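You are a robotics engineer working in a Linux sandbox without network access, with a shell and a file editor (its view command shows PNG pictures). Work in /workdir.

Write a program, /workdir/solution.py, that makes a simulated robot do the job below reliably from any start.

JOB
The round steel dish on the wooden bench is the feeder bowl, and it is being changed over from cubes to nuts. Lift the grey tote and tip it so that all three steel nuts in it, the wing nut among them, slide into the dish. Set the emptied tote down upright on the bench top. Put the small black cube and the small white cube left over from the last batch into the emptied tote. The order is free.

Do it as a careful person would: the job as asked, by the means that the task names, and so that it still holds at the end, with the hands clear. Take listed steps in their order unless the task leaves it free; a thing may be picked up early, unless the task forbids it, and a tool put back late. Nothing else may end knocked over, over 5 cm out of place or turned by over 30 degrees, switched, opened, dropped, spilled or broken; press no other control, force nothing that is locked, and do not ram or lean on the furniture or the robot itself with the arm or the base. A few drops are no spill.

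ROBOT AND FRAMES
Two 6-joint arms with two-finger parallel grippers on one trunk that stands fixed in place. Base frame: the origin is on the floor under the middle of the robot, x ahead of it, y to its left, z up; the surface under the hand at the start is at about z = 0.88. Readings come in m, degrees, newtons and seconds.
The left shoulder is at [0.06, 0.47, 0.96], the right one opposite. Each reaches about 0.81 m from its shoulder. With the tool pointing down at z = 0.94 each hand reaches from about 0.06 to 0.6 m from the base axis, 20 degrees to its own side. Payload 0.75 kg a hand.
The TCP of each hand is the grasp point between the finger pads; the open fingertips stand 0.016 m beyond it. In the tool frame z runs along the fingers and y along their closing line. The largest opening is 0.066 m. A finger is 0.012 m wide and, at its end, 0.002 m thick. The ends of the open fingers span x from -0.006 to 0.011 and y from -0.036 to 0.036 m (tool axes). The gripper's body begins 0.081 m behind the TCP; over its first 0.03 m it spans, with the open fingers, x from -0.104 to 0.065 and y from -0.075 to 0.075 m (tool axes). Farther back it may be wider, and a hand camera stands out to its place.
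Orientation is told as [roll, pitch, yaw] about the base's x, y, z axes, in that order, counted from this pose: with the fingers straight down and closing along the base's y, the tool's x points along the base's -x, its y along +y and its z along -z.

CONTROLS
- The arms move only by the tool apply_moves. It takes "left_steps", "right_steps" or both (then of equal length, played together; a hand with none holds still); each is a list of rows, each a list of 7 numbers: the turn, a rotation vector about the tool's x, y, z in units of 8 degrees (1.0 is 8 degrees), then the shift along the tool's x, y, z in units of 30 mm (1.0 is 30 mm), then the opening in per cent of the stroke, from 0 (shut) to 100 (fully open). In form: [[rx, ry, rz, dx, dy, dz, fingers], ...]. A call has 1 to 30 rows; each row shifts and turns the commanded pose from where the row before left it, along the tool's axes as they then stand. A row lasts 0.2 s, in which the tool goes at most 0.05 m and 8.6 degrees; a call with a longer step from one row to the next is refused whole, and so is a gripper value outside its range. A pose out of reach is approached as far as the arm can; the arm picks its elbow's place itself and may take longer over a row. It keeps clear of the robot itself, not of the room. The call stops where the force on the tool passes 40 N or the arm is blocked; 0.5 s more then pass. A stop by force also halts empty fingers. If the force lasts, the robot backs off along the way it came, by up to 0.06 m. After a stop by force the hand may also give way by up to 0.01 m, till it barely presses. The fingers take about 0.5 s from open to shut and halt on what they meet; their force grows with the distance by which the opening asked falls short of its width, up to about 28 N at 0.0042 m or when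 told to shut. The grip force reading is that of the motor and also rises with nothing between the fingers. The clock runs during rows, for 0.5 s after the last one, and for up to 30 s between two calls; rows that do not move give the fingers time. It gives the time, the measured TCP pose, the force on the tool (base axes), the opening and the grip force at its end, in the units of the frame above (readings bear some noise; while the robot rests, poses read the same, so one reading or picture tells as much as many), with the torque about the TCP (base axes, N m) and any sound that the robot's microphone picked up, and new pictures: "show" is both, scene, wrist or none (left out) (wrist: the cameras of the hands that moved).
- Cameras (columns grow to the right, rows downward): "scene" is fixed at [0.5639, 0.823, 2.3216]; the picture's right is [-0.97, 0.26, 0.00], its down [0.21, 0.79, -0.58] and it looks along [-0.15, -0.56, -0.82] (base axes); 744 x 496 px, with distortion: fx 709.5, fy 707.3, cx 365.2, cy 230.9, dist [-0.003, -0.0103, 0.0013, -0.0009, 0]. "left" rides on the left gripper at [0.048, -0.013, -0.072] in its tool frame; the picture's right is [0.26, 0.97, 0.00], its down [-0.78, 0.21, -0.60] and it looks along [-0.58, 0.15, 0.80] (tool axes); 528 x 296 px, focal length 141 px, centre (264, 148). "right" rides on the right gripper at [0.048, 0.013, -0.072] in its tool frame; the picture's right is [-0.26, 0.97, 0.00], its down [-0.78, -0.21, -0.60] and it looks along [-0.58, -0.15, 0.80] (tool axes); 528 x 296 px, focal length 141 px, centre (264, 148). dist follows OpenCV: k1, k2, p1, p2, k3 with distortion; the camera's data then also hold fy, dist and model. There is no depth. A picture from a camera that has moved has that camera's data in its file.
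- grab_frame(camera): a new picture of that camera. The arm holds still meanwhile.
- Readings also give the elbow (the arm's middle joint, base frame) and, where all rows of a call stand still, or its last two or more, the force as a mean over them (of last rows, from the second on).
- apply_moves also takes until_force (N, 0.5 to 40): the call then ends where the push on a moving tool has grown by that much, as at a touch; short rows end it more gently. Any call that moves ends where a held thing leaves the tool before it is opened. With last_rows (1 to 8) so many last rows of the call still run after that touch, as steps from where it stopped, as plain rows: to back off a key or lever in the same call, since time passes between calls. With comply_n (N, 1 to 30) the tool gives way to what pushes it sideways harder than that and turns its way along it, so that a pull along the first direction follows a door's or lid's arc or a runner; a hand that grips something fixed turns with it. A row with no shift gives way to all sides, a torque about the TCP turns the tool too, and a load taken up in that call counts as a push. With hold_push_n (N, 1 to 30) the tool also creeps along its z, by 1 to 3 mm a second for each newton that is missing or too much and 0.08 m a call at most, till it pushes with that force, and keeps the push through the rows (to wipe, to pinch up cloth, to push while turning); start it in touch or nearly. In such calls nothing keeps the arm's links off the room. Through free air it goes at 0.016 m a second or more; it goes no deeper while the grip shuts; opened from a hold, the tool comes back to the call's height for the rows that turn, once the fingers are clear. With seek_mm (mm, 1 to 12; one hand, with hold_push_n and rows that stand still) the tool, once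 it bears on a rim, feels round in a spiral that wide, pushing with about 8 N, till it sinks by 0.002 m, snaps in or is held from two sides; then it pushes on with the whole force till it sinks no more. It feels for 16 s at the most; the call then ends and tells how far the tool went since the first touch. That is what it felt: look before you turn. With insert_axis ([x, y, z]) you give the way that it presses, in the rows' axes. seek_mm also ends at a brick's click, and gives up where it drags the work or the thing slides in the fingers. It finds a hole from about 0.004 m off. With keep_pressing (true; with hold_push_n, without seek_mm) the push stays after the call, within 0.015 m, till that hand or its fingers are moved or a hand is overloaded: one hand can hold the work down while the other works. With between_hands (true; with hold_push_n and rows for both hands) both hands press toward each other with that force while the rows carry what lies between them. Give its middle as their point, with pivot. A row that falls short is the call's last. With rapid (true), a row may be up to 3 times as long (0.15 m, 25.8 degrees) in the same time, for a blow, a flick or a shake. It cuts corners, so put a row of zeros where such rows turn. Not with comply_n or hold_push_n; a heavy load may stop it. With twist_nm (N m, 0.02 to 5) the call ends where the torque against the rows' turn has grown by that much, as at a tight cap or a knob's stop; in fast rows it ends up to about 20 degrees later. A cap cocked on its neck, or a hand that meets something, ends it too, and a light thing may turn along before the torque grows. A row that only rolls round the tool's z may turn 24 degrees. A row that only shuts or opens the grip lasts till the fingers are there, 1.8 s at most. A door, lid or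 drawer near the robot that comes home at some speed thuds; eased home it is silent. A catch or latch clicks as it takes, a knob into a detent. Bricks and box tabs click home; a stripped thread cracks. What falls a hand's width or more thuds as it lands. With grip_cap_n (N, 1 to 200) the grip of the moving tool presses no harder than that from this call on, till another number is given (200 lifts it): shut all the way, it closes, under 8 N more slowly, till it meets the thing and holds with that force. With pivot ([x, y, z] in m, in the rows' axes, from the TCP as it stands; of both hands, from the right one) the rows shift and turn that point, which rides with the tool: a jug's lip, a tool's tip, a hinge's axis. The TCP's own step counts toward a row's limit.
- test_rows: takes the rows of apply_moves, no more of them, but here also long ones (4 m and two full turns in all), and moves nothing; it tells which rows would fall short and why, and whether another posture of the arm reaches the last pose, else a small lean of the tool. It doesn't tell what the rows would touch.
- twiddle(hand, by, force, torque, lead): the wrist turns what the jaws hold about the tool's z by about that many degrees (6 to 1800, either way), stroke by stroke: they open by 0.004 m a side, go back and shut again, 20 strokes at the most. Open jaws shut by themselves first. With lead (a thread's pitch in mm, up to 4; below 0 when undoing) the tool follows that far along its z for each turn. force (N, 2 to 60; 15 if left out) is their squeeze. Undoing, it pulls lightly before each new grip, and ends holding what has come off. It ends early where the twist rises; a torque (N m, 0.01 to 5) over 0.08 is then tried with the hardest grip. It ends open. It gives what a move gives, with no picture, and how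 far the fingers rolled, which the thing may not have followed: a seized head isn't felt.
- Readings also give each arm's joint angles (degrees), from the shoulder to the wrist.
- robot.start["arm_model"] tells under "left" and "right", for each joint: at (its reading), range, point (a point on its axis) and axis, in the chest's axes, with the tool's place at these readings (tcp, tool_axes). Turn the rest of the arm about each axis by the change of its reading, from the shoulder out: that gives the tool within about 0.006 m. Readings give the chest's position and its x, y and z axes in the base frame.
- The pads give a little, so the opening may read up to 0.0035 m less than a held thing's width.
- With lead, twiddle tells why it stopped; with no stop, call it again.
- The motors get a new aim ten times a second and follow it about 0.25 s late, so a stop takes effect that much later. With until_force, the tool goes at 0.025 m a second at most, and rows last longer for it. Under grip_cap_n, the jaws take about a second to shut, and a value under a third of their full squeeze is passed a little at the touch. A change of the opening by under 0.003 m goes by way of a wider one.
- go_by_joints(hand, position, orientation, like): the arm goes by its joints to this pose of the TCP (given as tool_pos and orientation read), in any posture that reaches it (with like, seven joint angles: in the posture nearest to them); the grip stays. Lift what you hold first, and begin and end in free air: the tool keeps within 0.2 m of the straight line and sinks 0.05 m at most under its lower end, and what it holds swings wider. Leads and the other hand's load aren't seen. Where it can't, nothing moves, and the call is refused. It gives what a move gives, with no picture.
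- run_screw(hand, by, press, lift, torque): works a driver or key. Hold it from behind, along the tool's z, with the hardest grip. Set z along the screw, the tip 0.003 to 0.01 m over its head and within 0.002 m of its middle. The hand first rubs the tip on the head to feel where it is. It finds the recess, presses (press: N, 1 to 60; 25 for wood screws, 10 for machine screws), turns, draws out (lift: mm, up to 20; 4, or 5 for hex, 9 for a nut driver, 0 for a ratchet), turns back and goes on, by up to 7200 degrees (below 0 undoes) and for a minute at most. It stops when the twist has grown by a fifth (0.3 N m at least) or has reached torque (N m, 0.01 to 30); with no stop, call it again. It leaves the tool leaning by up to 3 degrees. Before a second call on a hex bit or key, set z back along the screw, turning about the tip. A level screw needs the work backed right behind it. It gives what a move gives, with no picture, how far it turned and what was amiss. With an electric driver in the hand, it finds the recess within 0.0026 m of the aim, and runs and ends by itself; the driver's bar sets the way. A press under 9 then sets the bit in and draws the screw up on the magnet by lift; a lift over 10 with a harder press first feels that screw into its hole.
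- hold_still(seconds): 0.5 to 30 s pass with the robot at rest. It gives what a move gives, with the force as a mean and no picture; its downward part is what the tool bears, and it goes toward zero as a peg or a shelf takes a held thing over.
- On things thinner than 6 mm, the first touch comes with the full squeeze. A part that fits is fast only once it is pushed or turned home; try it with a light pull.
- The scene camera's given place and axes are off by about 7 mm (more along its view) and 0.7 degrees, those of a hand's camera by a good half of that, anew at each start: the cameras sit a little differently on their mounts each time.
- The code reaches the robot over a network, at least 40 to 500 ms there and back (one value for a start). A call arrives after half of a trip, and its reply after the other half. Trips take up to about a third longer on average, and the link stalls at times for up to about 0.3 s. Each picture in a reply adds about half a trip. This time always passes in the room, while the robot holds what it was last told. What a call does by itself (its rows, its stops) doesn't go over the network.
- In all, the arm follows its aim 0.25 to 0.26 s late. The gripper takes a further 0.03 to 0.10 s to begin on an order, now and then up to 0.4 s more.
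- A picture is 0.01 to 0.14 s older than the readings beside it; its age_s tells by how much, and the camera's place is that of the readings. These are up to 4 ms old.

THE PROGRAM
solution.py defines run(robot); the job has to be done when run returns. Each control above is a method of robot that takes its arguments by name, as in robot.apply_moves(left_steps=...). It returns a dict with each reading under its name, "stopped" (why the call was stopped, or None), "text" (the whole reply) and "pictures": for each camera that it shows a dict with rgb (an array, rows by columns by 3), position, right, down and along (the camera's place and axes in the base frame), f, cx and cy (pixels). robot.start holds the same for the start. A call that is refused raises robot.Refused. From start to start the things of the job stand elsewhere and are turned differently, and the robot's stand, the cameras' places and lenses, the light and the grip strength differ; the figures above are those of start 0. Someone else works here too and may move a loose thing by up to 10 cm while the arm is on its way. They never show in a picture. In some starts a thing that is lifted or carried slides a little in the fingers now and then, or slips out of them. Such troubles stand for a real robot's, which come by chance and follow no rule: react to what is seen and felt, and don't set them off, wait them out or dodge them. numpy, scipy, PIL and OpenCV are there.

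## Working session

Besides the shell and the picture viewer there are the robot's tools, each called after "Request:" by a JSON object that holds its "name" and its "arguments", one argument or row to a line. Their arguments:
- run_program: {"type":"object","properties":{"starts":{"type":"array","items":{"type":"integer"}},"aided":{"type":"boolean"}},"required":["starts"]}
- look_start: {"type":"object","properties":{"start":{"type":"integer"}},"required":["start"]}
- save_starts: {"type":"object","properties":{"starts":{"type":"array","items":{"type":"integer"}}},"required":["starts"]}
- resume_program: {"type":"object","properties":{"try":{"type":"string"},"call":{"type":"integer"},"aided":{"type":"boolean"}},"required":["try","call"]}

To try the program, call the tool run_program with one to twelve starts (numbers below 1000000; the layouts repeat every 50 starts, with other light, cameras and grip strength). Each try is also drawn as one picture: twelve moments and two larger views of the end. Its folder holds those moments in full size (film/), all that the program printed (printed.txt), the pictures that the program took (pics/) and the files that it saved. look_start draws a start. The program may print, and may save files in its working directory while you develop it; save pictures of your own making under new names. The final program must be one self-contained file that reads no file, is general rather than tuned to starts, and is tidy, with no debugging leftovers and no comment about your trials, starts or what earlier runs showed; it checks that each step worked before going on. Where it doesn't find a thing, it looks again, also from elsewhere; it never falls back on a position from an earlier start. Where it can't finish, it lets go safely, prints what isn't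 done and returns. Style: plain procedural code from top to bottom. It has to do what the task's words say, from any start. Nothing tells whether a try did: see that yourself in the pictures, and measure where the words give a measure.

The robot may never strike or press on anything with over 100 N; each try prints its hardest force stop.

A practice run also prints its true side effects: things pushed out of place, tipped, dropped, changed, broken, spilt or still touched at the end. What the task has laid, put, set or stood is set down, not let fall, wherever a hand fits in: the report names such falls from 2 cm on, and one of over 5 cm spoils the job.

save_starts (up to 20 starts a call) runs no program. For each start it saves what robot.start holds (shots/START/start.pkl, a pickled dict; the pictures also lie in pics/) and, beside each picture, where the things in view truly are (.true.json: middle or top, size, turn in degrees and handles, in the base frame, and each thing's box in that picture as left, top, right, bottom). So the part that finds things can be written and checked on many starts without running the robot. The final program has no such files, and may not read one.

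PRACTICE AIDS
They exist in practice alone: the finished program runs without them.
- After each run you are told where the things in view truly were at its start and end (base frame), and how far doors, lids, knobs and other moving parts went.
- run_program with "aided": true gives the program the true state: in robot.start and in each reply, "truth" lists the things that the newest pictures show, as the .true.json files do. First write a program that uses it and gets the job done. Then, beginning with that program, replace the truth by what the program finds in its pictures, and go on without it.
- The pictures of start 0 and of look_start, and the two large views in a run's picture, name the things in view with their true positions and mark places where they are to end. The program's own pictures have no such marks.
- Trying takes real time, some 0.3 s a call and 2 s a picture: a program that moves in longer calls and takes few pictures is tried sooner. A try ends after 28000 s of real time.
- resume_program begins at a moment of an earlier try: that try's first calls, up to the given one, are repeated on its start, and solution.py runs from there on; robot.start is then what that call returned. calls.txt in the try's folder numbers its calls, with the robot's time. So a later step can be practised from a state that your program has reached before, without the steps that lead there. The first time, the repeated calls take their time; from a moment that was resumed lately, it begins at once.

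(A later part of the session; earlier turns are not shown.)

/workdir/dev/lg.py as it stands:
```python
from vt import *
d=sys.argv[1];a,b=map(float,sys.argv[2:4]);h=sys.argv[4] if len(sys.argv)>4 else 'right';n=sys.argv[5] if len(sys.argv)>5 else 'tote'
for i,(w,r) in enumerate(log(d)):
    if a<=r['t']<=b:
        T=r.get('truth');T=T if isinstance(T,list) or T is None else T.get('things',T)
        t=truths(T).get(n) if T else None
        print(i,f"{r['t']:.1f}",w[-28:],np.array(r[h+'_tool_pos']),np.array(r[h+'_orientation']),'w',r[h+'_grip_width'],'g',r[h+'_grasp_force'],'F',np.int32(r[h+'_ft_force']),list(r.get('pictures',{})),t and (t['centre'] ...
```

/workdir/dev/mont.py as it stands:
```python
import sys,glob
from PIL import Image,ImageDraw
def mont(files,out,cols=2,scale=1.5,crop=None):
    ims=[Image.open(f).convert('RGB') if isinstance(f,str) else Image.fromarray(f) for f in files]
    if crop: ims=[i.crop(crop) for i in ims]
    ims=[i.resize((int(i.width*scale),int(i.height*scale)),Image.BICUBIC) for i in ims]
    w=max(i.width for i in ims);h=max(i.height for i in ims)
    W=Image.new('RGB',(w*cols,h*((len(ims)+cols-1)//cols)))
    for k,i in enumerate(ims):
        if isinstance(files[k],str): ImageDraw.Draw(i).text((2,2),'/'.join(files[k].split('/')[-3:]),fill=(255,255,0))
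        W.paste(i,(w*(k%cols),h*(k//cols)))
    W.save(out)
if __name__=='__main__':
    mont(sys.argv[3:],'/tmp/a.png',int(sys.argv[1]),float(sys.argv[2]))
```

Request:
{"name": "run_program", "arguments": {
  "starts": [2019,2020,2022,2023,2024,2025,2026,2027,2028,2029,2030,2031]
}}

```text
start 2019: the program ran to its end; ended at 268 s after 173 calls; force stops 0; side effects: none; picture: runs/028_start2019/film.png
truly, at the start (base frame, m): grey tote middle [0.42, 0.0, 0.94], turned -90.0 degrees; steel parts dish middle [0.472, -0.284, 0.901], turned 150.0 degrees; nut middle [0.42, 0.0, 0.888], turned -90.0 degrees; wing nut middle [0.45, -0.025, 0.894], turned -90.0 degrees; nut middle [0.42, -0.05, 0.888], turned -90.0 degrees; side bench top top [0.538, -0.12, 0.88], turned -90.0 degrees; cube middle [0.301, -0.248, 0.892], turned -132.0 degrees; cube middle [0.496, 0.183, 0.892], turned -90.0 degrees; pen middle [0.318, 0.744, 0.961], turned -93.0 degrees; pen middle [0.318, 0.786, 0.961], turned -88.0 degrees; cube middle [0.226, 0.746, 0.897], turned -89.0 degrees; spray bottle trigger middle [0.682, 0.352, 1.105], turned to -0.0 degrees (shut 0.0, open 20.0); worn pen middle [0.318, 0.828, 0.961], turned -96.0 degrees; cube middle [0.226, 0.788, 0.897], turned -91.0 degrees; cube pallet middle [0.205, 0.788, 0.886], turned -90.0 degrees; pen rack middle [0.318, 0.828, 0.914], turned -90.0 degrees
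truly, at the end (base frame, m): grey tote middle [0.393, -0.001, 0.94], turned -90.0 degrees; steel parts dish middle [0.472, -0.284, 0.901], turned 150.0 degrees; nut middle [0.451, -0.329, 0.902], turned -2.0 degrees; wing nut middle [0.425, -0.283, 0.899], turned 83.0 degrees; nut middle [0.442, -0.303, 0.902], turned 128.0 degrees; side bench top top [0.538, -0.12, 0.88], turned -90.0 degrees; cube middle [0.392, 0.06, 0.896], turned 0.0 degrees; cube middle [0.396, -0.062, 0.896], turned -90.0 degrees
truly, parts that move: spray bottle trigger turns from 0 (shut) to 20 (open) degrees: -0 at the start, -0 to -0 on the way, -0 at the end; socket switch turns from -7 (shut) to 7 (open) degrees: -7 at the start, -7 to -7 on the way, -7 at the end; second socket switch turns from -7 (shut) to 7 (open) degrees: 7 at the start, 7 to 7 on the way, 7 at the end
Done: tote emptied and set down
Done: nuts seen in the dish and none beside it
Done: black cube put into the tote
Done: white cube put into the tote
Done: hands clear

start 2020: the program ran to its end; ended at 280 s after 171 calls; force stops 0; side effects: none; picture: runs/028_start2020/film.png
truly, at the start (base frame, m): grey tote middle [0.47, 0.0, 0.94], turned -90.0 degrees; steel parts dish middle [0.563, -0.288, 0.901], turned 53.0 degrees; nut middle [0.47, 0.0, 0.888], turned -90.0 degrees; wing nut middle [0.5, -0.025, 0.894], turned -90.0 degrees; nut middle [0.47, -0.05, 0.888], turned -90.0 degrees; side bench top top [0.588, -0.12, 0.88], turned -90.0 degrees; cube middle [0.295, -0.182, 0.892], turned -39.0 degrees; cube middle [0.383, 0.203, 0.892], turned 32.0 degrees; pen middle [0.368, 0.744, 0.961], turned -93.0 degrees; pen middle [0.368, 0.786, 0.961], turned -88.0 degrees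; cube middle [0.276, 0.746, 0.897], turned -89.0 degrees; worn pen middle [0.368, 0.828, 0.961], turned -96.0 degrees; cube middle [0.276, 0.788, 0.897], turned -91.0 degrees; wand switch middle [0.168, 0.773, 0.903], slid to 0.0 (shut 0.0, open 0.008); loop wand middle [0.168, 0.807, 0.89], turned 90.0 degrees; cube pallet middle [0.255, 0.788, 0.886], turned -90.0 degrees
truly, at the end (base frame, m): grey tote middle [0.405, 0.019, 0.94], turned -90.0 degrees; steel parts dish middle [0.563, -0.288, 0.901], turned 53.0 degrees; nut middle [0.533, -0.27, 0.902], turned 170.0 degrees; wing nut middle [0.514, -0.273, 0.904], turned 78.0 degrees; nut middle [0.596, -0.28, 0.898], turned 115.0 degrees; side bench top top [0.588, -0.12, 0.88], turned -90.0 degrees; cube middle [0.408, 0.062, 0.896], turned -1.0 degrees; cube middle [0.413, -0.023, 0.896], turned 0.0 degrees
truly, parts that move: wand switch slides from 0 (shut) to 8 (open) mm: 0 at the start, 0 to 0 on the way, 0 at the end; left side bench drawer slides from 0 (shut) to 385 (open) mm: 0 at the start, 0 to 0 on the way, 0 at the end; right side bench drawer slides from 0 (shut) to 385 (open) mm: 0 at the start, 0 to 0 on the way, 0 at the end; second socket switch turns from -7 (shut) to 7 (open) degrees: 7 at the start, 7 to 7 on the way, 7 at the end; spray bottle trigger turns from 0 (shut) to 20 (open) degrees: -0 at the start, -0 to -0 on the way, -0 at the end
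Done: tote emptied and set down
Done: nuts seen in the dish and none beside it
Done: black cube put into the tote
Done: white cube put into the tote
Done: hands clear

start 2022: the program ran to its end; ended at 228 s after 166 calls; force stops 0; side effects: none; picture: runs/028_start2022/film.png
truly, at the start (base frame, m): grey tote middle [0.47, -0.05, 0.94], turned -90.0 degrees; steel parts dish middle [0.594, -0.32, 0.901], turned 34.0 degrees; nut middle [0.47, -0.05, 0.888], turned -90.0 degrees; wing nut middle [0.5, -0.075, 0.894], turned -90.0 degrees; nut middle [0.47, -0.1, 0.888], turned -90.0 degrees; side bench top top [0.588, -0.17, 0.88], turned -90.0 degrees; cube middle [0.422, -0.324, 0.892], turned -149.0 degrees; cube middle [0.491, 0.137, 0.892], turned -141.0 degrees; pen middle [0.368, 0.694, 0.961], turned -93.0 degrees; pen middle [0.368, 0.736, 0.961], turned -88.0 degrees; cube middle [0.276, 0.696, 0.897], turned -89.0 degrees; worn pen middle [0.368, 0.778, 0.961], turned -96.0 degrees; cube middle [0.276, 0.738, 0.897], turned -91.0 degrees; wand switch middle [0.168, 0.723, 0.903], slid to 0.0 (shut 0.0, open 0.008); cube pallet middle [0.255, 0.738, 0.886], turned -90.0 degrees; loop wand middle [0.168, 0.757, 0.89], turned 90.0 degrees
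truly, at the end (base frame, m): grey tote middle [0.388, -0.049, 0.94], turned -93.0 degrees; steel parts dish middle [0.594, -0.32, 0.901], turned 34.0 degrees; nut middle [0.573, -0.37, 0.902], turned -106.0 degrees; wing nut middle [0.591, -0.337, 0.899], turned 76.0 degrees; nut middle [0.595, -0.315, 0.901], turned -131.0 degrees; side bench top top [0.588, -0.17, 0.88], turned -90.0 degrees; cube middle [0.387, 0.003, 0.896], turned -2.0 degrees; cube middle [0.388, -0.1, 0.896], turned 179.0 degrees
truly, parts that move: wand switch slides from 0 (shut) to 8 (open) mm: 0 at the start, 0 to 0 on the way, 0 at the end; spray bottle trigger turns from 0 (shut) to 20 (open) degrees: -0 at the start, -0 to -0 on the way, -0 at the end; second socket switch turns from -7 (shut) to 7 (open) degrees: 7 at the start, 7 to 7 on the way, 7 at the end; socket switch turns from -7 (shut) to 7 (open) degrees: -7 at the start, -7 to -7 on the way, -7 at the end
Done: tote emptied and set down
Done: nuts seen in the dish and none beside it
Done: black cube put into the tote
Done: white cube put into the tote
Done: hands clear

start 2023: the program ran to its end; ended at 266 s after 190 calls; force stops 0; side effects: none; picture: runs/028_start2023/film.png
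truly, at the start (base frame, m): grey tote middle [0.42, 0.0, 0.94], turned -90.0 degrees; steel parts dish middle [0.506, -0.274, 0.901], turned -71.0 degrees; nut middle [0.42, 0.0, 0.888], turned -90.0 degrees; wing nut middle [0.45, -0.025, 0.894], turned -90.0 degrees; nut middle [0.42, -0.05, 0.888], turned -90.0 degrees; side bench top top [0.538, -0.12, 0.88], turned -90.0 degrees; cube middle [0.252, -0.191, 0.892], turned -169.0 degrees; cube middle [0.482, 0.225, 0.892], turned 58.0 degrees; pen middle [0.318, 0.744, 0.961], turned -93.0 degrees; pen middle [0.318, 0.786, 0.961], turned -88.0 degrees; cube middle [0.226, 0.746, 0.897], turned -89.0 degrees; spray bottle trigger middle [0.682, 0.352, 1.105], turned to -0.0 degrees (shut 0.0, open 20.0); worn pen middle [0.318, 0.828, 0.961], turned -96.0 degrees; cube middle [0.226, 0.788, 0.897], turned -91.0 degrees; cube pallet middle [0.205, 0.788, 0.886], turned -90.0 degrees; pen rack middle [0.318, 0.828, 0.914], turned -90.0 degrees
truly, at the end (base frame, m): grey tote middle [0.405, 0.023, 0.94], turned -90.0 degrees; steel parts dish middle [0.506, -0.274, 0.901], turned -71.0 degrees; nut middle [0.502, -0.311, 0.902], turned -41.0 degrees; wing nut middle [0.469, -0.264, 0.899], turned 134.0 degrees; nut middle [0.522, -0.277, 0.902], turned 169.0 degrees; cube middle [0.403, 0.064, 0.896], turned 179.0 degrees; cube middle [0.406, -0.058, 0.896], turned 90.0 degrees
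truly, parts that move: spray bottle trigger turns from 0 (shut) to 20 (open) degrees: -0 at the start, -0 to -0 on the way, -0 at the end; second socket switch turns from -7 (shut) to 7 (open) degrees: 7 at the start, 7 to 7 on the way, 7 at the end; socket switch turns from -7 (shut) to 7 (open) degrees: -7 at the start, -7 to -7 on the way, -7 at the end
Setback: the tote slipped.
Done: tote emptied and set down
Done: nuts seen in the dish and none beside it
Done: black cube put into the tote
Done: white cube put into the tote
Done: hands clear

start 2024: the program ran to its end; ended at 227 s after 165 calls; force stops 0; side effects: none; picture: runs/028_start2024/film.png
truly, at the start (base frame, m): grey tote middle [0.42, 0.0, 0.94], turned -90.0 degrees; steel parts dish middle [0.504, -0.265, 0.901], turned 98.0 degrees; nut middle [0.42, 0.0, 0.888], turned -90.0 degrees; wing nut middle [0.45, -0.025, 0.894], turned -90.0 degrees; nut middle [0.42, -0.05, 0.888], turned -90.0 degrees; side bench top top [0.538, -0.12, 0.88], turned -90.0 degrees; cube middle [0.267, -0.301, 0.892], turned 171.0 degrees; cube middle [0.345, 0.182, 0.892], turned 145.0 degrees; pen middle [0.318, 0.744, 0.961], turned -93.0 degrees; pen middle [0.318, 0.786, 0.961], turned -88.0 degrees; cube middle [0.226, 0.746, 0.897], turned -89.0 degrees; spray bottle trigger middle [0.682, 0.352, 1.105], turned to -0.0 degrees (shut 0.0, open 20.0); worn pen middle [0.318, 0.828, 0.961], turned -96.0 degrees; microfibre cloth middle [0.433, -0.463, 0.883], its own corners [[0.286, -0.33, 0.883], [0.297, -0.59, 0.883], [0.563, -0.586, 0.883], [0.552, -0.327, 0.886]], 100% lying open; cube middle [0.226, 0.788, 0.897], turned -91.0 degrees; lid middle [0.7, -0.32, 1.09],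 turned -90.0 degrees
truly, at the end (base frame, m): grey tote middle [0.334, -0.064, 0.94], turned -90.0 degrees; steel parts dish middle [0.504, -0.265, 0.901], turned 98.0 degrees; nut middle [0.492, -0.26, 0.898], turned -38.0 degrees; wing nut middle [0.493, -0.291, 0.9], turned 160.0 degrees; nut middle [0.497, -0.229, 0.898], turned -129.0 degrees; side bench top top [0.538, -0.12, 0.88], turned -90.0 degrees; cube middle [0.335, -0.017, 0.896], turned 180.0 degrees; cube middle [0.336, -0.114, 0.896], turned -178.0 degrees
truly, parts that move: spray bottle trigger turns from 0 (shut) to 20 (open) degrees: -0 at the start, -0 to -0 on the way, -0 at the end; second socket switch turns from -7 (shut) to 7 (open) degrees: 7 at the start, 7 to 7 on the way, 7 at the end
Done: tote emptied and set down
Done: nuts seen in the dish and none beside it
Done: black cube put into the tote
Done: white cube put into the tote
Done: hands clear

start 2025: the program ran to its end; ended at 259 s after 171 calls; force stops 0; side effects: none; picture: runs/028_start2025/film.png
truly, at the start (base frame, m): grey tote middle [0.42, 0.0, 0.94], turned -90.0 degrees; steel parts dish middle [0.531, -0.264, 0.901], turned -96.0 degrees; nut middle [0.42, 0.0, 0.888], turned -90.0 degrees; wing nut middle [0.45, -0.025, 0.894], turned -90.0 degrees; nut middle [0.42, -0.05, 0.888], turned -90.0 degrees; side bench top top [0.538, -0.12, 0.88], turned -90.0 degrees; cube middle [0.309, -0.227, 0.892], turned -75.0 degrees; cube middle [0.487, 0.205, 0.892], turned 113.0 degrees; pen middle [0.318, 0.744, 0.961], turned -93.0 degrees; pen middle [0.318, 0.786, 0.961], turned -88.0 degrees; cube middle [0.226, 0.746, 0.897], turned -89.0 degrees; spray bottle trigger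 middle [0.682, 0.352, 1.105], turned to -0.0 degrees (shut 0.0, open 20.0); worn pen middle [0.318, 0.828, 0.961], turned -96.0 degrees; cube middle [0.226, 0.788, 0.897], turned -91.0 degrees; cube pallet middle [0.205, 0.788, 0.886], turned -90.0 degrees; pen rack middle [0.318, 0.828, 0.914], turned -90.0 degrees
truly, at the end (base frame, m): grey tote middle [0.401, 0.009, 0.94], turned -90.0 degrees; steel parts dish middle [0.531, -0.264, 0.901], turned -96.0 degrees; nut middle [0.499, -0.305, 0.898], turned -85.0 degrees; wing nut middle [0.545, -0.295, 0.899], turned 169.0 degrees; nut middle [0.528, -0.232, 0.902], turned -160.0 degrees; side bench top top [0.538, -0.12, 0.88], turned -90.0 degrees; cube middle [0.394, 0.053, 0.896], turned -87.0 degrees; cube middle [0.398, -0.033, 0.896], turned 92.0 degrees
truly, parts that move: spray bottle trigger turns from 0 (shut) to 20 (open) degrees: -0 at the start, -0 to -0 on the way, -0 at the end; second socket switch turns from -7 (shut) to 7 (open) degrees: 7 at the start, 7 to 7 on the way, 7 at the end; socket switch turns from -7 (shut) to 7 (open) degrees: -7 at the start, -7 to -7 on the way, -7 at the end
Done: tote emptied and set down
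Done: nuts seen in the dish and none beside it
Done: black cube put into the tote
Done: white cube put into the tote
Done: hands clear

start 2026: the program ran to its end; ended at 249 s after 167 calls; force stops 0; side effects: none; picture: runs/028_start2026/film.png
truly, at the start (base frame, m): grey tote middle [0.47, 0.0, 0.94], turned -90.0 degrees; steel parts dish middle [0.599, -0.288, 0.902], turned 50.0 degrees; nut middle [0.47, 0.0, 0.888], turned -90.0 degrees; wing nut middle [0.5, -0.025, 0.894], turned -90.0 degrees; nut middle [0.47, -0.05, 0.888], turned -90.0 degrees; side bench top top [0.588, -0.12, 0.88], turned -90.0 degrees; cube middle [0.334, -0.217, 0.892], turned -143.0 degrees; cube middle [0.538, 0.204, 0.892], turned 15.0 degrees; pen middle [0.368, 0.744, 0.961], turned -93.0 degrees; pen middle [0.368, 0.786, 0.961], turned -88.0 degrees; cube middle [0.276, 0.746, 0.897], turned -89.0 degrees; worn pen middle [0.368, 0.828, 0.961], turned -96.0 degrees; cube middle [0.276, 0.788, 0.897], turned -91.0 degrees; wand switch middle [0.168, 0.773, 0.903], slid to 0.0 (shut 0.0, open 0.008); cube pallet middle [0.255, 0.788, 0.886], turned -90.0 degrees; loop wand middle [0.168, 0.807, 0.89], turned 90.0 degrees
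truly, at the end (base frame, m): grey tote middle [0.41, 0.008, 0.94], turned -90.0 degrees; steel parts dish middle [0.599, -0.288, 0.902], turned 50.0 degrees; nut middle [0.581, -0.271, 0.898], turned 169.0 degrees; wing nut middle [0.614, -0.31, 0.901], turned 135.0 degrees; nut middle [0.595, -0.304, 0.903], turned 133.0 degrees; side bench top top [0.588, -0.12, 0.88], turned -90.0 degrees; cube middle [0.411, 0.062, 0.896], turned 179.0 degrees; cube middle [0.41, -0.031, 0.896], turned 0.0 degrees
truly, parts that move: wand switch slides from 0 (shut) to 8 (open) mm: 0 at the start, 0 to 0 on the way, 0 at the end; spray bottle trigger turns from 0 (shut) to 20 (open) degrees: -0 at the start, -0 to -0 on the way, -0 at the end; second socket switch turns from -7 (shut) to 7 (open) degrees: 7 at the start, 7 to 7 on the way, 7 at the end; right side bench drawer slides from 0 (shut) to 385 (open) mm: 0 at the start, 0 to 0 on the way, 0 at the end; socket switch turns from -7 (shut) to 7 (open) degrees: -7 at the start, -7 to -7 on the way, -7 at the end
Setback: the tote slipped.
Done: tote emptied and set down
Done: nuts seen in the dish and none beside it
Done: black cube put into the tote
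Done: white cube put into the tote
Done: hands clear

start 2027: the program ran to its end; ended at 276 s after 182 calls; force stops 0; side effects: none; picture: runs/028_start2027/film.png
truly, at the start (base frame, m): grey tote middle [0.42, 0.05, 0.94], turned -90.0 degrees; steel parts dish middle [0.507, -0.235, 0.901], turned -34.0 degrees; nut middle [0.42, 0.05, 0.888], turned -90.0 degrees; wing nut middle [0.45, 0.025, 0.894], turned -90.0 degrees; nut middle [0.42, 0.0, 0.888], turned -90.0 degrees; side bench top top [0.538, -0.07, 0.88], turned -90.0 degrees; cube middle [0.365, -0.216, 0.892], turned 155.0 degrees; cube middle [0.525, 0.268, 0.892], turned -155.0 degrees; microfibre cloth middle [0.433, -0.413, 0.883], its own corners [[0.286, -0.28, 0.883], [0.297, -0.54, 0.883], [0.563, -0.536, 0.883], [0.552, -0.277, 0.886]], 100% lying open
truly, at the end (base frame, m): grey tote middle [0.39, 0.036, 0.94], turned -91.0 degrees; steel parts dish middle [0.507, -0.235, 0.901], turned -34.0 degrees; nut middle [0.482, -0.209, 0.898], turned 143.0 degrees; wing nut middle [0.52, -0.274, 0.899], turned -133.0 degrees; nut middle [0.508, -0.201, 0.902], turned 25.0 degrees; side bench top top [0.538, -0.07, 0.88], turned -90.0 degrees; cube middle [0.384, 0.084, 0.896], turned -90.0 degrees; cube middle [0.391, 0.006, 0.896], turned 180.0 degrees; microfibre cloth middle [0.433, -0.413, 0.883], its own corners [[0.286, -0.28, 0.883], [0.297, -0.54, 0.883], [0.563, -0.536, 0.883], [0.552, -0.277, 0.886]], 100% lying open
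truly, parts that move: spray bottle trigger turns from 0 (shut) to 20 (open) degrees: -0 at the start, -0 to -0 on the way, -0 at the end; socket switch turns from -7 (shut) to 7 (open) degrees: -7 at the start, -7 to -7 on the way, -7 at the end; second socket switch turns from -7 (shut) to 7 (open) degrees: 7 at the start, 7 to 7 on the way, 7 at the end
Setback: the tote slipped.
Done: tote emptied and set down
Done: nuts seen in the dish and none beside it
Done: black cube put into the tote
Done: white cube put into the tote
Done: hands clear

start 2028: the program ran to its end; ended at 268 s after 168 calls; force stops 0; side effects: none; picture: runs/028_start2028/film.png
truly, at the start (base frame, m): grey tote middle [0.42, 0.0, 0.94], turned -90.0 degrees; steel parts dish middle [0.556, -0.254, 0.901], turned 14.0 degrees; nut middle [0.42, 0.0, 0.888], turned -90.0 degrees; wing nut middle [0.45, -0.025, 0.894], turned -90.0 degrees; nut middle [0.42, -0.05, 0.888], turned -90.0 degrees; side bench top top [0.538, -0.12, 0.88], turned -90.0 degrees; cube middle [0.262, -0.231, 0.892], turned 4.0 degrees; cube middle [0.31, 0.195, 0.892], turned 15.0 degrees; pen middle [0.318, 0.744, 0.961], turned -93.0 degrees; pen middle [0.318, 0.786, 0.961], turned -88.0 degrees; spray bottle trigger middle [0.682, 0.352, 1.105], turned to -0.0 degrees (shut 0.0, open 20.0); cube middle [0.226, 0.746, 0.897], turned -89.0 degrees; worn pen middle [0.318, 0.828, 0.961], turned -96.0 degrees; microfibre cloth middle [0.433, -0.463, 0.883], its own corners [[0.286, -0.33, 0.883], [0.297, -0.59, 0.883], [0.563, -0.586, 0.883], [0.552, -0.327, 0.886]], 100% lying open; cube middle [0.226, 0.788, 0.897], turned -91.0 degrees; lid middle [0.7, -0.32, 1.09], turned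 -90.0 degrees
truly, at the end (base frame, m): grey tote middle [0.391, 0.012, 0.94], turned -89.0 degrees; steel parts dish middle [0.556, -0.254, 0.901], turned 14.0 degrees; nut middle [0.586, -0.244, 0.902], turned 19.0 degrees; wing nut middle [0.511, -0.25, 0.899], turned 105.0 degrees; nut middle [0.524, -0.281, 0.898], turned -12.0 degrees; cube middle [0.387, 0.057, 0.896], turned 1.0 degrees; cube middle [0.395, -0.034, 0.896], turned 4.0 degrees
truly, parts that move: spray bottle trigger turns from 0 (shut) to 20 (open) degrees: -0 at the start, -0 to -0 on the way, -0 at the end; left side bench drawer slides from 0 (shut) to 385 (open) mm: 0 at the start, 0 to 0 on the way, 0 at the end; second socket switch turns from -7 (shut) to 7 (open) degrees: 7 at the start, 7 to 7 on the way, 7 at the end; socket switch turns from -7 (shut) to 7 (open) degrees: -7 at the start, -7 to -7 on the way, -7 at the end
Done: tote emptied and set down
Done: nuts seen in the dish and none beside it
Done: black cube put into the tote
Done: white cube put into the tote
Done: hands clear

start 2029: the program ran to its end; ended at 227 s after 165 calls; force stops 0; side effects: none; picture: runs/028_start2029/film.png
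truly, at the start (base frame, m): grey tote middle [0.42, 0.05, 0.94], turned -90.0 degrees; steel parts dish middle [0.524, -0.232, 0.901], turned -71.0 degrees; nut middle [0.42, 0.05, 0.888], turned -90.0 degrees; wing nut middle [0.45, 0.025, 0.894], turned -90.0 degrees; nut middle [0.42, 0.0, 0.888], turned -90.0 degrees; side bench top top [0.538, -0.07, 0.88], turned -90.0 degrees; cube middle [0.321, -0.248, 0.892], turned -105.0 degrees; cube middle [0.405, 0.339, 0.892], turned -105.0 degrees; pen middle [0.318, 0.794, 0.961], turned -93.0 degrees; spray bottle trigger middle [0.682, 0.402, 1.105], turned to -0.0 degrees (shut 0.0, open 20.0); pen middle [0.318, 0.836, 0.961], turned -88.0 degrees; cube middle [0.226, 0.796, 0.897], turned -89.0 degrees
truly, at the end (base frame, m): grey tote middle [0.384, 0.037, 0.94], turned -91.0 degrees; steel parts dish middle [0.524, -0.232, 0.901], turned -71.0 degrees; nut middle [0.507, -0.253, 0.902], turned 100.0 degrees; wing nut middle [0.525, -0.228, 0.905], turned 165.0 degrees; nut middle [0.533, -0.279, 0.902], turned 106.0 degrees; cube middle [0.376, 0.085, 0.896], turned -90.0 degrees; cube middle [0.384, -0.007, 0.896], turned -91.0 degrees
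truly, parts that move: spray bottle trigger turns from 0 (shut) to 20 (open) degrees: -0 at the start, -0 to -0 on the way, -0 at the end; right side bench drawer slides from 0 (shut) to 385 (open) mm: 0 at the start, 0 to 0 on the way, 0 at the end; second socket switch turns from -7 (shut) to 7 (open) degrees: 7 at the start, 7 to 7 on the way, 7 at the end; socket switch turns from -7 (shut) to 7 (open) degrees: -7 at the start, -7 to -7 on the way, -7 at the end
Done: tote emptied and set down
Done: nuts seen in the dish and none beside it
Done: black cube put into the tote
Done: white cube put into the tote
Done: hands clear

start 2030: the program ran to its end; ended at 239 s after 165 calls; force stops 0; side effects: none; picture: runs/028_start2030/film.png
truly, at the start (base frame, m): grey tote middle [0.47, -0.05, 0.94], turned -90.0 degrees; steel parts dish middle [0.582, -0.343, 0.902], turned -151.0 degrees; nut middle [0.47, -0.05, 0.888], turned -90.0 degrees; wing nut middle [0.5, -0.075, 0.894], turned -90.0 degrees; nut middle [0.47, -0.1, 0.888], turned -90.0 degrees; side bench top top [0.588, -0.17, 0.88], turned -90.0 degrees; cube middle [0.291, -0.23, 0.892], turned 92.0 degrees; cube middle [0.512, 0.157, 0.892], turned -14.0 degrees; pen middle [0.368, 0.694, 0.961], turned -93.0 degrees; pen middle [0.368, 0.736, 0.961], turned -88.0 degrees; cube middle [0.276, 0.696, 0.897], turned -89.0 degrees; worn pen middle [0.368, 0.778, 0.961], turned -96.0 degrees; cube middle [0.276, 0.738, 0.897], turned -91.0 degrees; wand switch middle [0.168, 0.723, 0.903], slid to 0.0 (shut 0.0, open 0.008); cube pallet middle [0.255, 0.738, 0.886], turned -90.0 degrees; loop wand middle [0.168, 0.757, 0.89], turned 90.0 degrees
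truly, at the end (base frame, m): grey tote middle [0.398, -0.026, 0.94], turned -91.0 degrees; steel parts dish middle [0.582, -0.343, 0.902], turned -151.0 degrees; nut middle [0.611, -0.375, 0.9], turned -104.0 degrees; wing nut middle [0.551, -0.374, 0.901], turned 100.0 degrees; nut middle [0.584, -0.399, 0.905], turned -165.0 degrees; side bench top top [0.588, -0.17, 0.88], turned -90.0 degrees; cube middle [0.398, 0.012, 0.896], turned 90.0 degrees; cube middle [0.394, -0.074, 0.896], turned 2.0 degrees
truly, parts that move: wand switch slides from 0 (shut) to 8 (open) mm: 0 at the start, 0 to 0 on the way, 0 at the end; second socket switch turns from -7 (shut) to 7 (open) degrees: 7 at the start, 7 to 7 on the way, 7 at the end; spray bottle trigger turns from 0 (shut) to 20 (open) degrees: -0 at the start, -0 to -0 on the way, -0 at the end; socket switch turns from -7 (shut) to 7 (open) degrees: -7 at the start, -7 to -7 on the way, -7 at the end
Done: tote emptied and set down
Done: nuts seen in the dish and none beside it
Done: black cube put into the tote
Done: white cube put into the tote
Done: hands clear

start 2031: the program ran to its end; ended at 281 s after 190 calls; force stops 0; side effects: none; picture: runs/028_start2031/film.png
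truly, at the start (base frame, m): grey tote middle [0.42, -0.05, 0.94], turned -90.0 degrees; steel parts dish middle [0.484, -0.323, 0.901], turned -80.0 degrees; nut middle [0.42, -0.05, 0.888], turned -90.0 degrees; wing nut middle [0.45, -0.075, 0.894], turned -90.0 degrees; nut middle [0.42, -0.1, 0.888], turned -90.0 degrees; side bench top top [0.538, -0.17, 0.88], turned -90.0 degrees; cube middle [0.264, -0.289, 0.892], turned 176.0 degrees; cube middle [0.464, 0.174, 0.892], turned 89.0 degrees; pen middle [0.318, 0.694, 0.961], turned -93.0 degrees; pen middle [0.318, 0.736, 0.961], turned -88.0 degrees; cube middle [0.226, 0.696, 0.897], turned -89.0 degrees; worn pen middle [0.318, 0.778, 0.961], turned -96.0 degrees; cube middle [0.226, 0.738, 0.897], turned -91.0 degrees; microfibre cloth middle [0.433, -0.513, 0.883], its own corners [[0.286, -0.38, 0.883], [0.297, -0.64, 0.883], [0.563, -0.636, 0.883], [0.552, -0.377, 0.886]], 100% lying open; pen rack middle [0.318, 0.778, 0.914], turned -90.0 degrees; pen middle [0.318, 0.82, 0.961], turned -86.0 degrees
truly, at the end (base frame, m): grey tote middle [0.399, -0.028, 0.94], turned -94.0 degrees; steel parts dish middle [0.484, -0.323, 0.901], turned -80.0 degrees; nut middle [0.436, -0.33, 0.898], turned 16.0 degrees; wing nut middle [0.483, -0.34, 0.904], turned -159.0 degrees; nut middle [0.509, -0.315, 0.898], turned 127.0 degrees; side bench top top [0.538, -0.17, 0.88], turned -90.0 degrees; cube middle [0.41, 0.023, 0.896], turned -5.0 degrees; cube middle [0.395, -0.061, 0.896], turned 86.0 degrees
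truly, parts that move: second socket switch turns from -7 (shut) to 7 (open) degrees: 7 at the start, 7 to 7 on the way, 7 at the end; spray bottle trigger turns from 0 (shut) to 20 (open) degrees: -0 at the start, -0 to -0 on the way, -0 at the end
Setback: the tote slipped.
Done: tote emptied and set down
Done: nuts seen in the dish and none beside it
Done: black cube put into the tote
Done: white cube put into the tote
Done: hands clear
```

```bash
cd /workdir/dev; python3 sm.py 028
```

```text
== 028_start2019 glint [0.055] clutter [1702.0] nov [0.047] dish 0.65
== 028_start2020 glint [0.039] clutter [1820.0] nov [0.023] dish 0.51
== 028_start2022 glint [0.058] clutter [1726.0] nov [0.044] dish 0.63
== 028_start2023 glint [0.034] clutter [1728.0] nov [0.021] dish 0.55
== 028_start2024 glint [0.021] clutter [2278.0] nov [0.028] dish 0.55
== 028_start2025 glint [0.07] clutter [1652.0] nov [0.038] dish 0.64
== 028_start2026 glint [0.031, 0.035] clutter [1176.0] nov [0.033] dish 0.61
   !! 129.3 set_tote_down weak grip right 0.6 0.012 [0.3225, -0.0179, 0.9858]
   !!SETBACK in move the tote slipped
== 028_start2027 glint [0.074] clutter [1963.0] nov [0.026] dish 0.56
   !! 24.9 take_tote/take_tote weak grip right 0.0 0.0193 [0.2927, 0.026, 1.001]
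== 028_start2028 glint [0.044] clutter [1940.0] nov [0.014] dish 0.54
== 028_start2029 glint [0.053] clutter [2060.0] nov [0.016] dish 0.62
== 028_start2030 glint [0.07] clutter [1832.0] nov [0.019] dish 0.6
== 028_start2031 glint [0.049] clutter [1979.0] nov [0.06] dish 0.66
   !! 22.1 take_tote/take_tote weak grip right 0.7 0.02 [0.3255, -0.0527, 0.9954]
```

```bash
cd /workdir/dev; sed -n '8,40p' ../runs/028_start2023/out.txt | grep -v "cube scene" | cut -c1-150; python3 lg.py 028_start2023 14 26 right; python3 - <<'E'
from vt import *
R=[]
for p in sorted(glob.glob('../runs/02[1-9]*')+glob.glob('../runs/019*')):
    O=open(p+'/out.txt').read().split('\n')
    for i,l in enumerate(O):
        if l.startswith('    shift'):
            pre=[x for x in O[:i] if 'close_in r' in x][-1]
            ws=[float(x.split(' w ')[1].split()[0]) for x in O[i+1:i+5] if 'take_tote r' in x]
            R.append((ws,p[8:],pre.split('[')[1].split(']')[0]))
R.sort(key=lambda r:-max(r[0]))
for r in R[:22]: print(r)
E
```

```text
10.6 take_tote/take_tote/close_in r [ 0.338 -0.1    1.096] err [-5 -2  5] lead [ 5  2 -1] F 18 w 0.0661 q [ 46   8  75  16  79 -45]
    search tote wrist [0.67 0.67 0.67] [ 0.415 -0.022  0.874] [-1  0  2]
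12.7 take_tote/take_tote/close_in r [ 0.332 -0.063  1.054] err [ 0 -2  5] lead [ 0  2 -1] F 19 w 0.0661 q [ 49  14  75  16  74 -44]
    search tote wrist [0.65 0.64 0.64] [ 0.419 -0.016  0.875] [-1  1  2]
15.8 take_tote/take_tote/close_in r [ 0.335 -0.019  0.959] err [0 0 0] lead [-3 -1 -8] F 7 w 0.0661 q [ 53  24  78  16  61 -45]
    search tote scene [0.45 0.45 0.45] [0.433 0.001 0.877] [0 0 0]
    shift [-0.009 -0.02   0.   ]
21.1 take_tote/take_tote r [ 0.332 -0.02   1.   ] err [-2  0  2] lead [ 1  0 26] F 11 w 0.0145 q [ 56  19  78   8  61 -41]
    free [-0.011  0.012  0.   ]
    lowered right [ 0  0 44]
32.1 let_go/set_tote_down r [ 0.325 -0.066  1.055] err [  1   1 -11] lead [-1 -1 15] F 8 w 0.0661 q [ 50  14  73  15  77 -43]
34.2 let_go/park r [ 0.113 -0.204  1.103] err [2 5 2] lead [-2 -5  1] F 15 w 0.0661 q [ 78 -16  99   0  97   0]
    search tote scene [0.59 0.59 0.59] [ 0.414 -0.003  0.881] [ 0 -1  1]
    search dish scene [0.82 0.82 0.82] [ 0.508 -0.287  0.885] [0 0 6]
38.7 take_tote/take_tote/close_in r [ 0.325 -0.107  1.095] err [-2  0  4] lead [2 0 0] F 17 w 0.0661 q [ 46   6  78  17  78 -46]
    search tote wrist [0.61 0.6  0.52] [ 0.407 -0.008  0.873] [-1  0  4]
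41.0 take_tote/take_tote/close_in r [ 0.323 -0.052  1.052] err [-1 -3  6] lead [ 1  3 -2] F 20 w 0.0661 q [ 51  15  74  16  74 -44]
    search tote wrist [0.66 0.66 0.6 ] [ 0.411 -0.003  0.875] [-2  1  3]
44.2 take_tote/take_tote/close_in r [ 0.326 -0.008  0.958] err [ 0  1 -1] lead [-3  1 -7] F 5 w 0.0661 q [ 54  25  76  16  62 -44]
    search tote scene [0.5 0.5 0.5] [ 0.415 -0.003  0.88 ] [ 0 -1  1]
    shift [-0.007 -0.023  0.   ]
49.9 take_tote/take_tote r [ 0.324 -0.008  0.989] err [-2  0 -5] lead [ 1  1 34] F 15 w 0.0045 q [ 57  21  76   8  62 -40]
51.5 take_tote/take_tote r [ 0.311 -0.03   1.046] err [  0   2 -18] lead [ 0 -2 32] F 16 w 0.0045 q [ 57  17  71   7  74 -38]
55.0 tip_tote r [ 0.352 -0.114  1.13 ] err [  2   5 -10] lead [-2 -5 24] F 16 w 0.0059 q [53  9 66 -6 86 -1]
60.0 tip_tote r [ 0.408 -0.15   1.18 ] err [-2  0  9] lead [2 0 4] F 34 w 0.0059 q [44 13 52 -5 93 53]
66.5 tip_tote r [ 0.451 -0.158  1.201] err [ 11   2 -18] lead [-9 -2 23] F 26 w 0.0056 q [31  5 67 20 67 65]
70.1 tip_tote r [ 0.452 -0.162  1.226] err [ 1 -1 -3] lead [-11   0  26] F 12 w 0.0056 q [26  4 66 33 68 78]
    search dish scene [0.2  0.19 0.17] [ 0.494 -0.493  0.881] [0 0 0]
73.7 tip_tote r [ 0.456 -0.151  1.231] err [0 1 3] lead [-10  -2  23] F 21 w 0.0057 q [33 -5 87 24 34 75]
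77.5 tip_tote/watch_dish l [0.457 0.067 1.068] err [-3  0 -1] lead [3 0 5] F 12 w 0.0661 q [  30   17   91   82   49 -100]
78.5 tip_tote/watch_dish l [0.463 0.066 1.056] err [3 0 6] lead [0 0 0] F 6 w 0.0661 q [  29   18   93   86   48 -105]
8 15.0 take_tote/take_tote/close_in [ 0.337 -0.019  0.971] [  1.  -22.7  92.2] w 0.0661 g 0.0 F [2 2 6] [] None
9 15.8 take_tote/take_tote/close_in [ 0.335 -0.019  0.959] [  1.3 -22.2  92. ] w 0.0661 g 0.1 F [2 2 6] [] None
10 17.5 take_tote/take_tote [ 0.334 -0.019  0.957] [  0.8 -21.8  92.7] w 0.0083 g 23.9 F [0 1 7] [] None
11 17.5 take_tote/take_tote [ 0.334 -0.019  0.957] [  0.8 -21.8  92.7] w 0.0083 g 23.9 F [0 1 7] ['scene'] None
12 19.9 take_tote/take_tote [ 0.332 -0.021  0.961] [ -4.6 -18.3  94.3] w 0.0053 g 23.9 F [10 15 -8] [] None
13 21.1 take_tote/take_tote [ 0.332 -0.02   1.   ] [ -8.  -21.2  96.3] w 0.0145 g 24.3 F [  0   0 -11] [] None
14 22.4 let_go [ 0.331 -0.019  1.   ] [ -7.9 -21.3  96.1] w 0.0145 g 24.3 F [  0   0 -12] [] None
15 23.9 let_go/set_tote_down/lower [ 0.323 -0.01   1.015] [ -1.3 -23.5  93.3] w 0.0141 g 24.5 F [-13 -18 -11] [] None
16 24.7 let_go/set_tote_down/lower [ 0.324 -0.008  1.014] [ -1.5 -24.   93.5] w 0.014 g 23.9 F [2 2 4] [] None
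17 25.6 let_go/set_tote_down/lower [ 0.324 -0.008  1.008] [ -1.6 -24.1  93.7] w 0.014 g 23.5 F [1 2 4] [] None
([0.02], '028_start2031', ' 0.329 -0.052  0.953')
([0.007, 0.0193], '028_start2027', '0.323 0.048 0.962')
([0.0145], '028_start2023', ' 0.335 -0.019  0.959')
([0.0116], '022_start1110', ' 0.331 -0.056  0.955')
([0.0115], '027_start2001', '0.276 0.01  0.963')
([0.0082, 0.0047, 0.0047], '023_start1120', ' 0.387 -0.     0.956')
([0.0082, 0.0047, 0.0047], '026_start1149', '0.332 0.052 0.956')
([0.0078, 0.0048, 0.0048], '019_start447', '0.332 0.052 0.963')
([0.0078, 0.0045, 0.0045], '025_start1142', '0.33  0.036 0.958')
([0.0078, 0.0043, 0.0043], '026_start1242', '0.335 0.039 0.959')
([0.0077, 0.0077], '019_start445', ' 0.333 -0.018  0.965')
([0.0077, 0.0049, 0.0049], '026_start1192', '0.332 0.041 0.962')
([0.0075, 0.0048, 0.0048], '026_start1196', '0.335 0.041 0.957')
([0.0074, 0.0043, 0.0043], '028_start2029', '0.328 0.039 0.957')
([0.0069, 0.0044, 0.0044], '023_start1127', '0.326 0.051 0.961')
([0.0068, 0.005, 0.005], '023_start1129', '0.34  0.05  0.956')
([0.0067, 0.004, 0.004], '019_start404', '0.381 0.041 0.957')
([0.0067, 0.0041, 0.0041], '026_start1147', '0.325 0.043 0.96 ')
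([0.0066, 0.0038, 0.0038], '024_start1138', '0.329 0.057 0.956')
([0.0065, 0.0044, 0.0044], '021_start1015', '0.38  0.048 0.955')
([0.0065, 0.0038, 0.0042], '022_start1113', ' 0.38  -0.001  0.951')
([0.0064, 0.0064], '023_start1132', '0.335 0.001 0.958')
```

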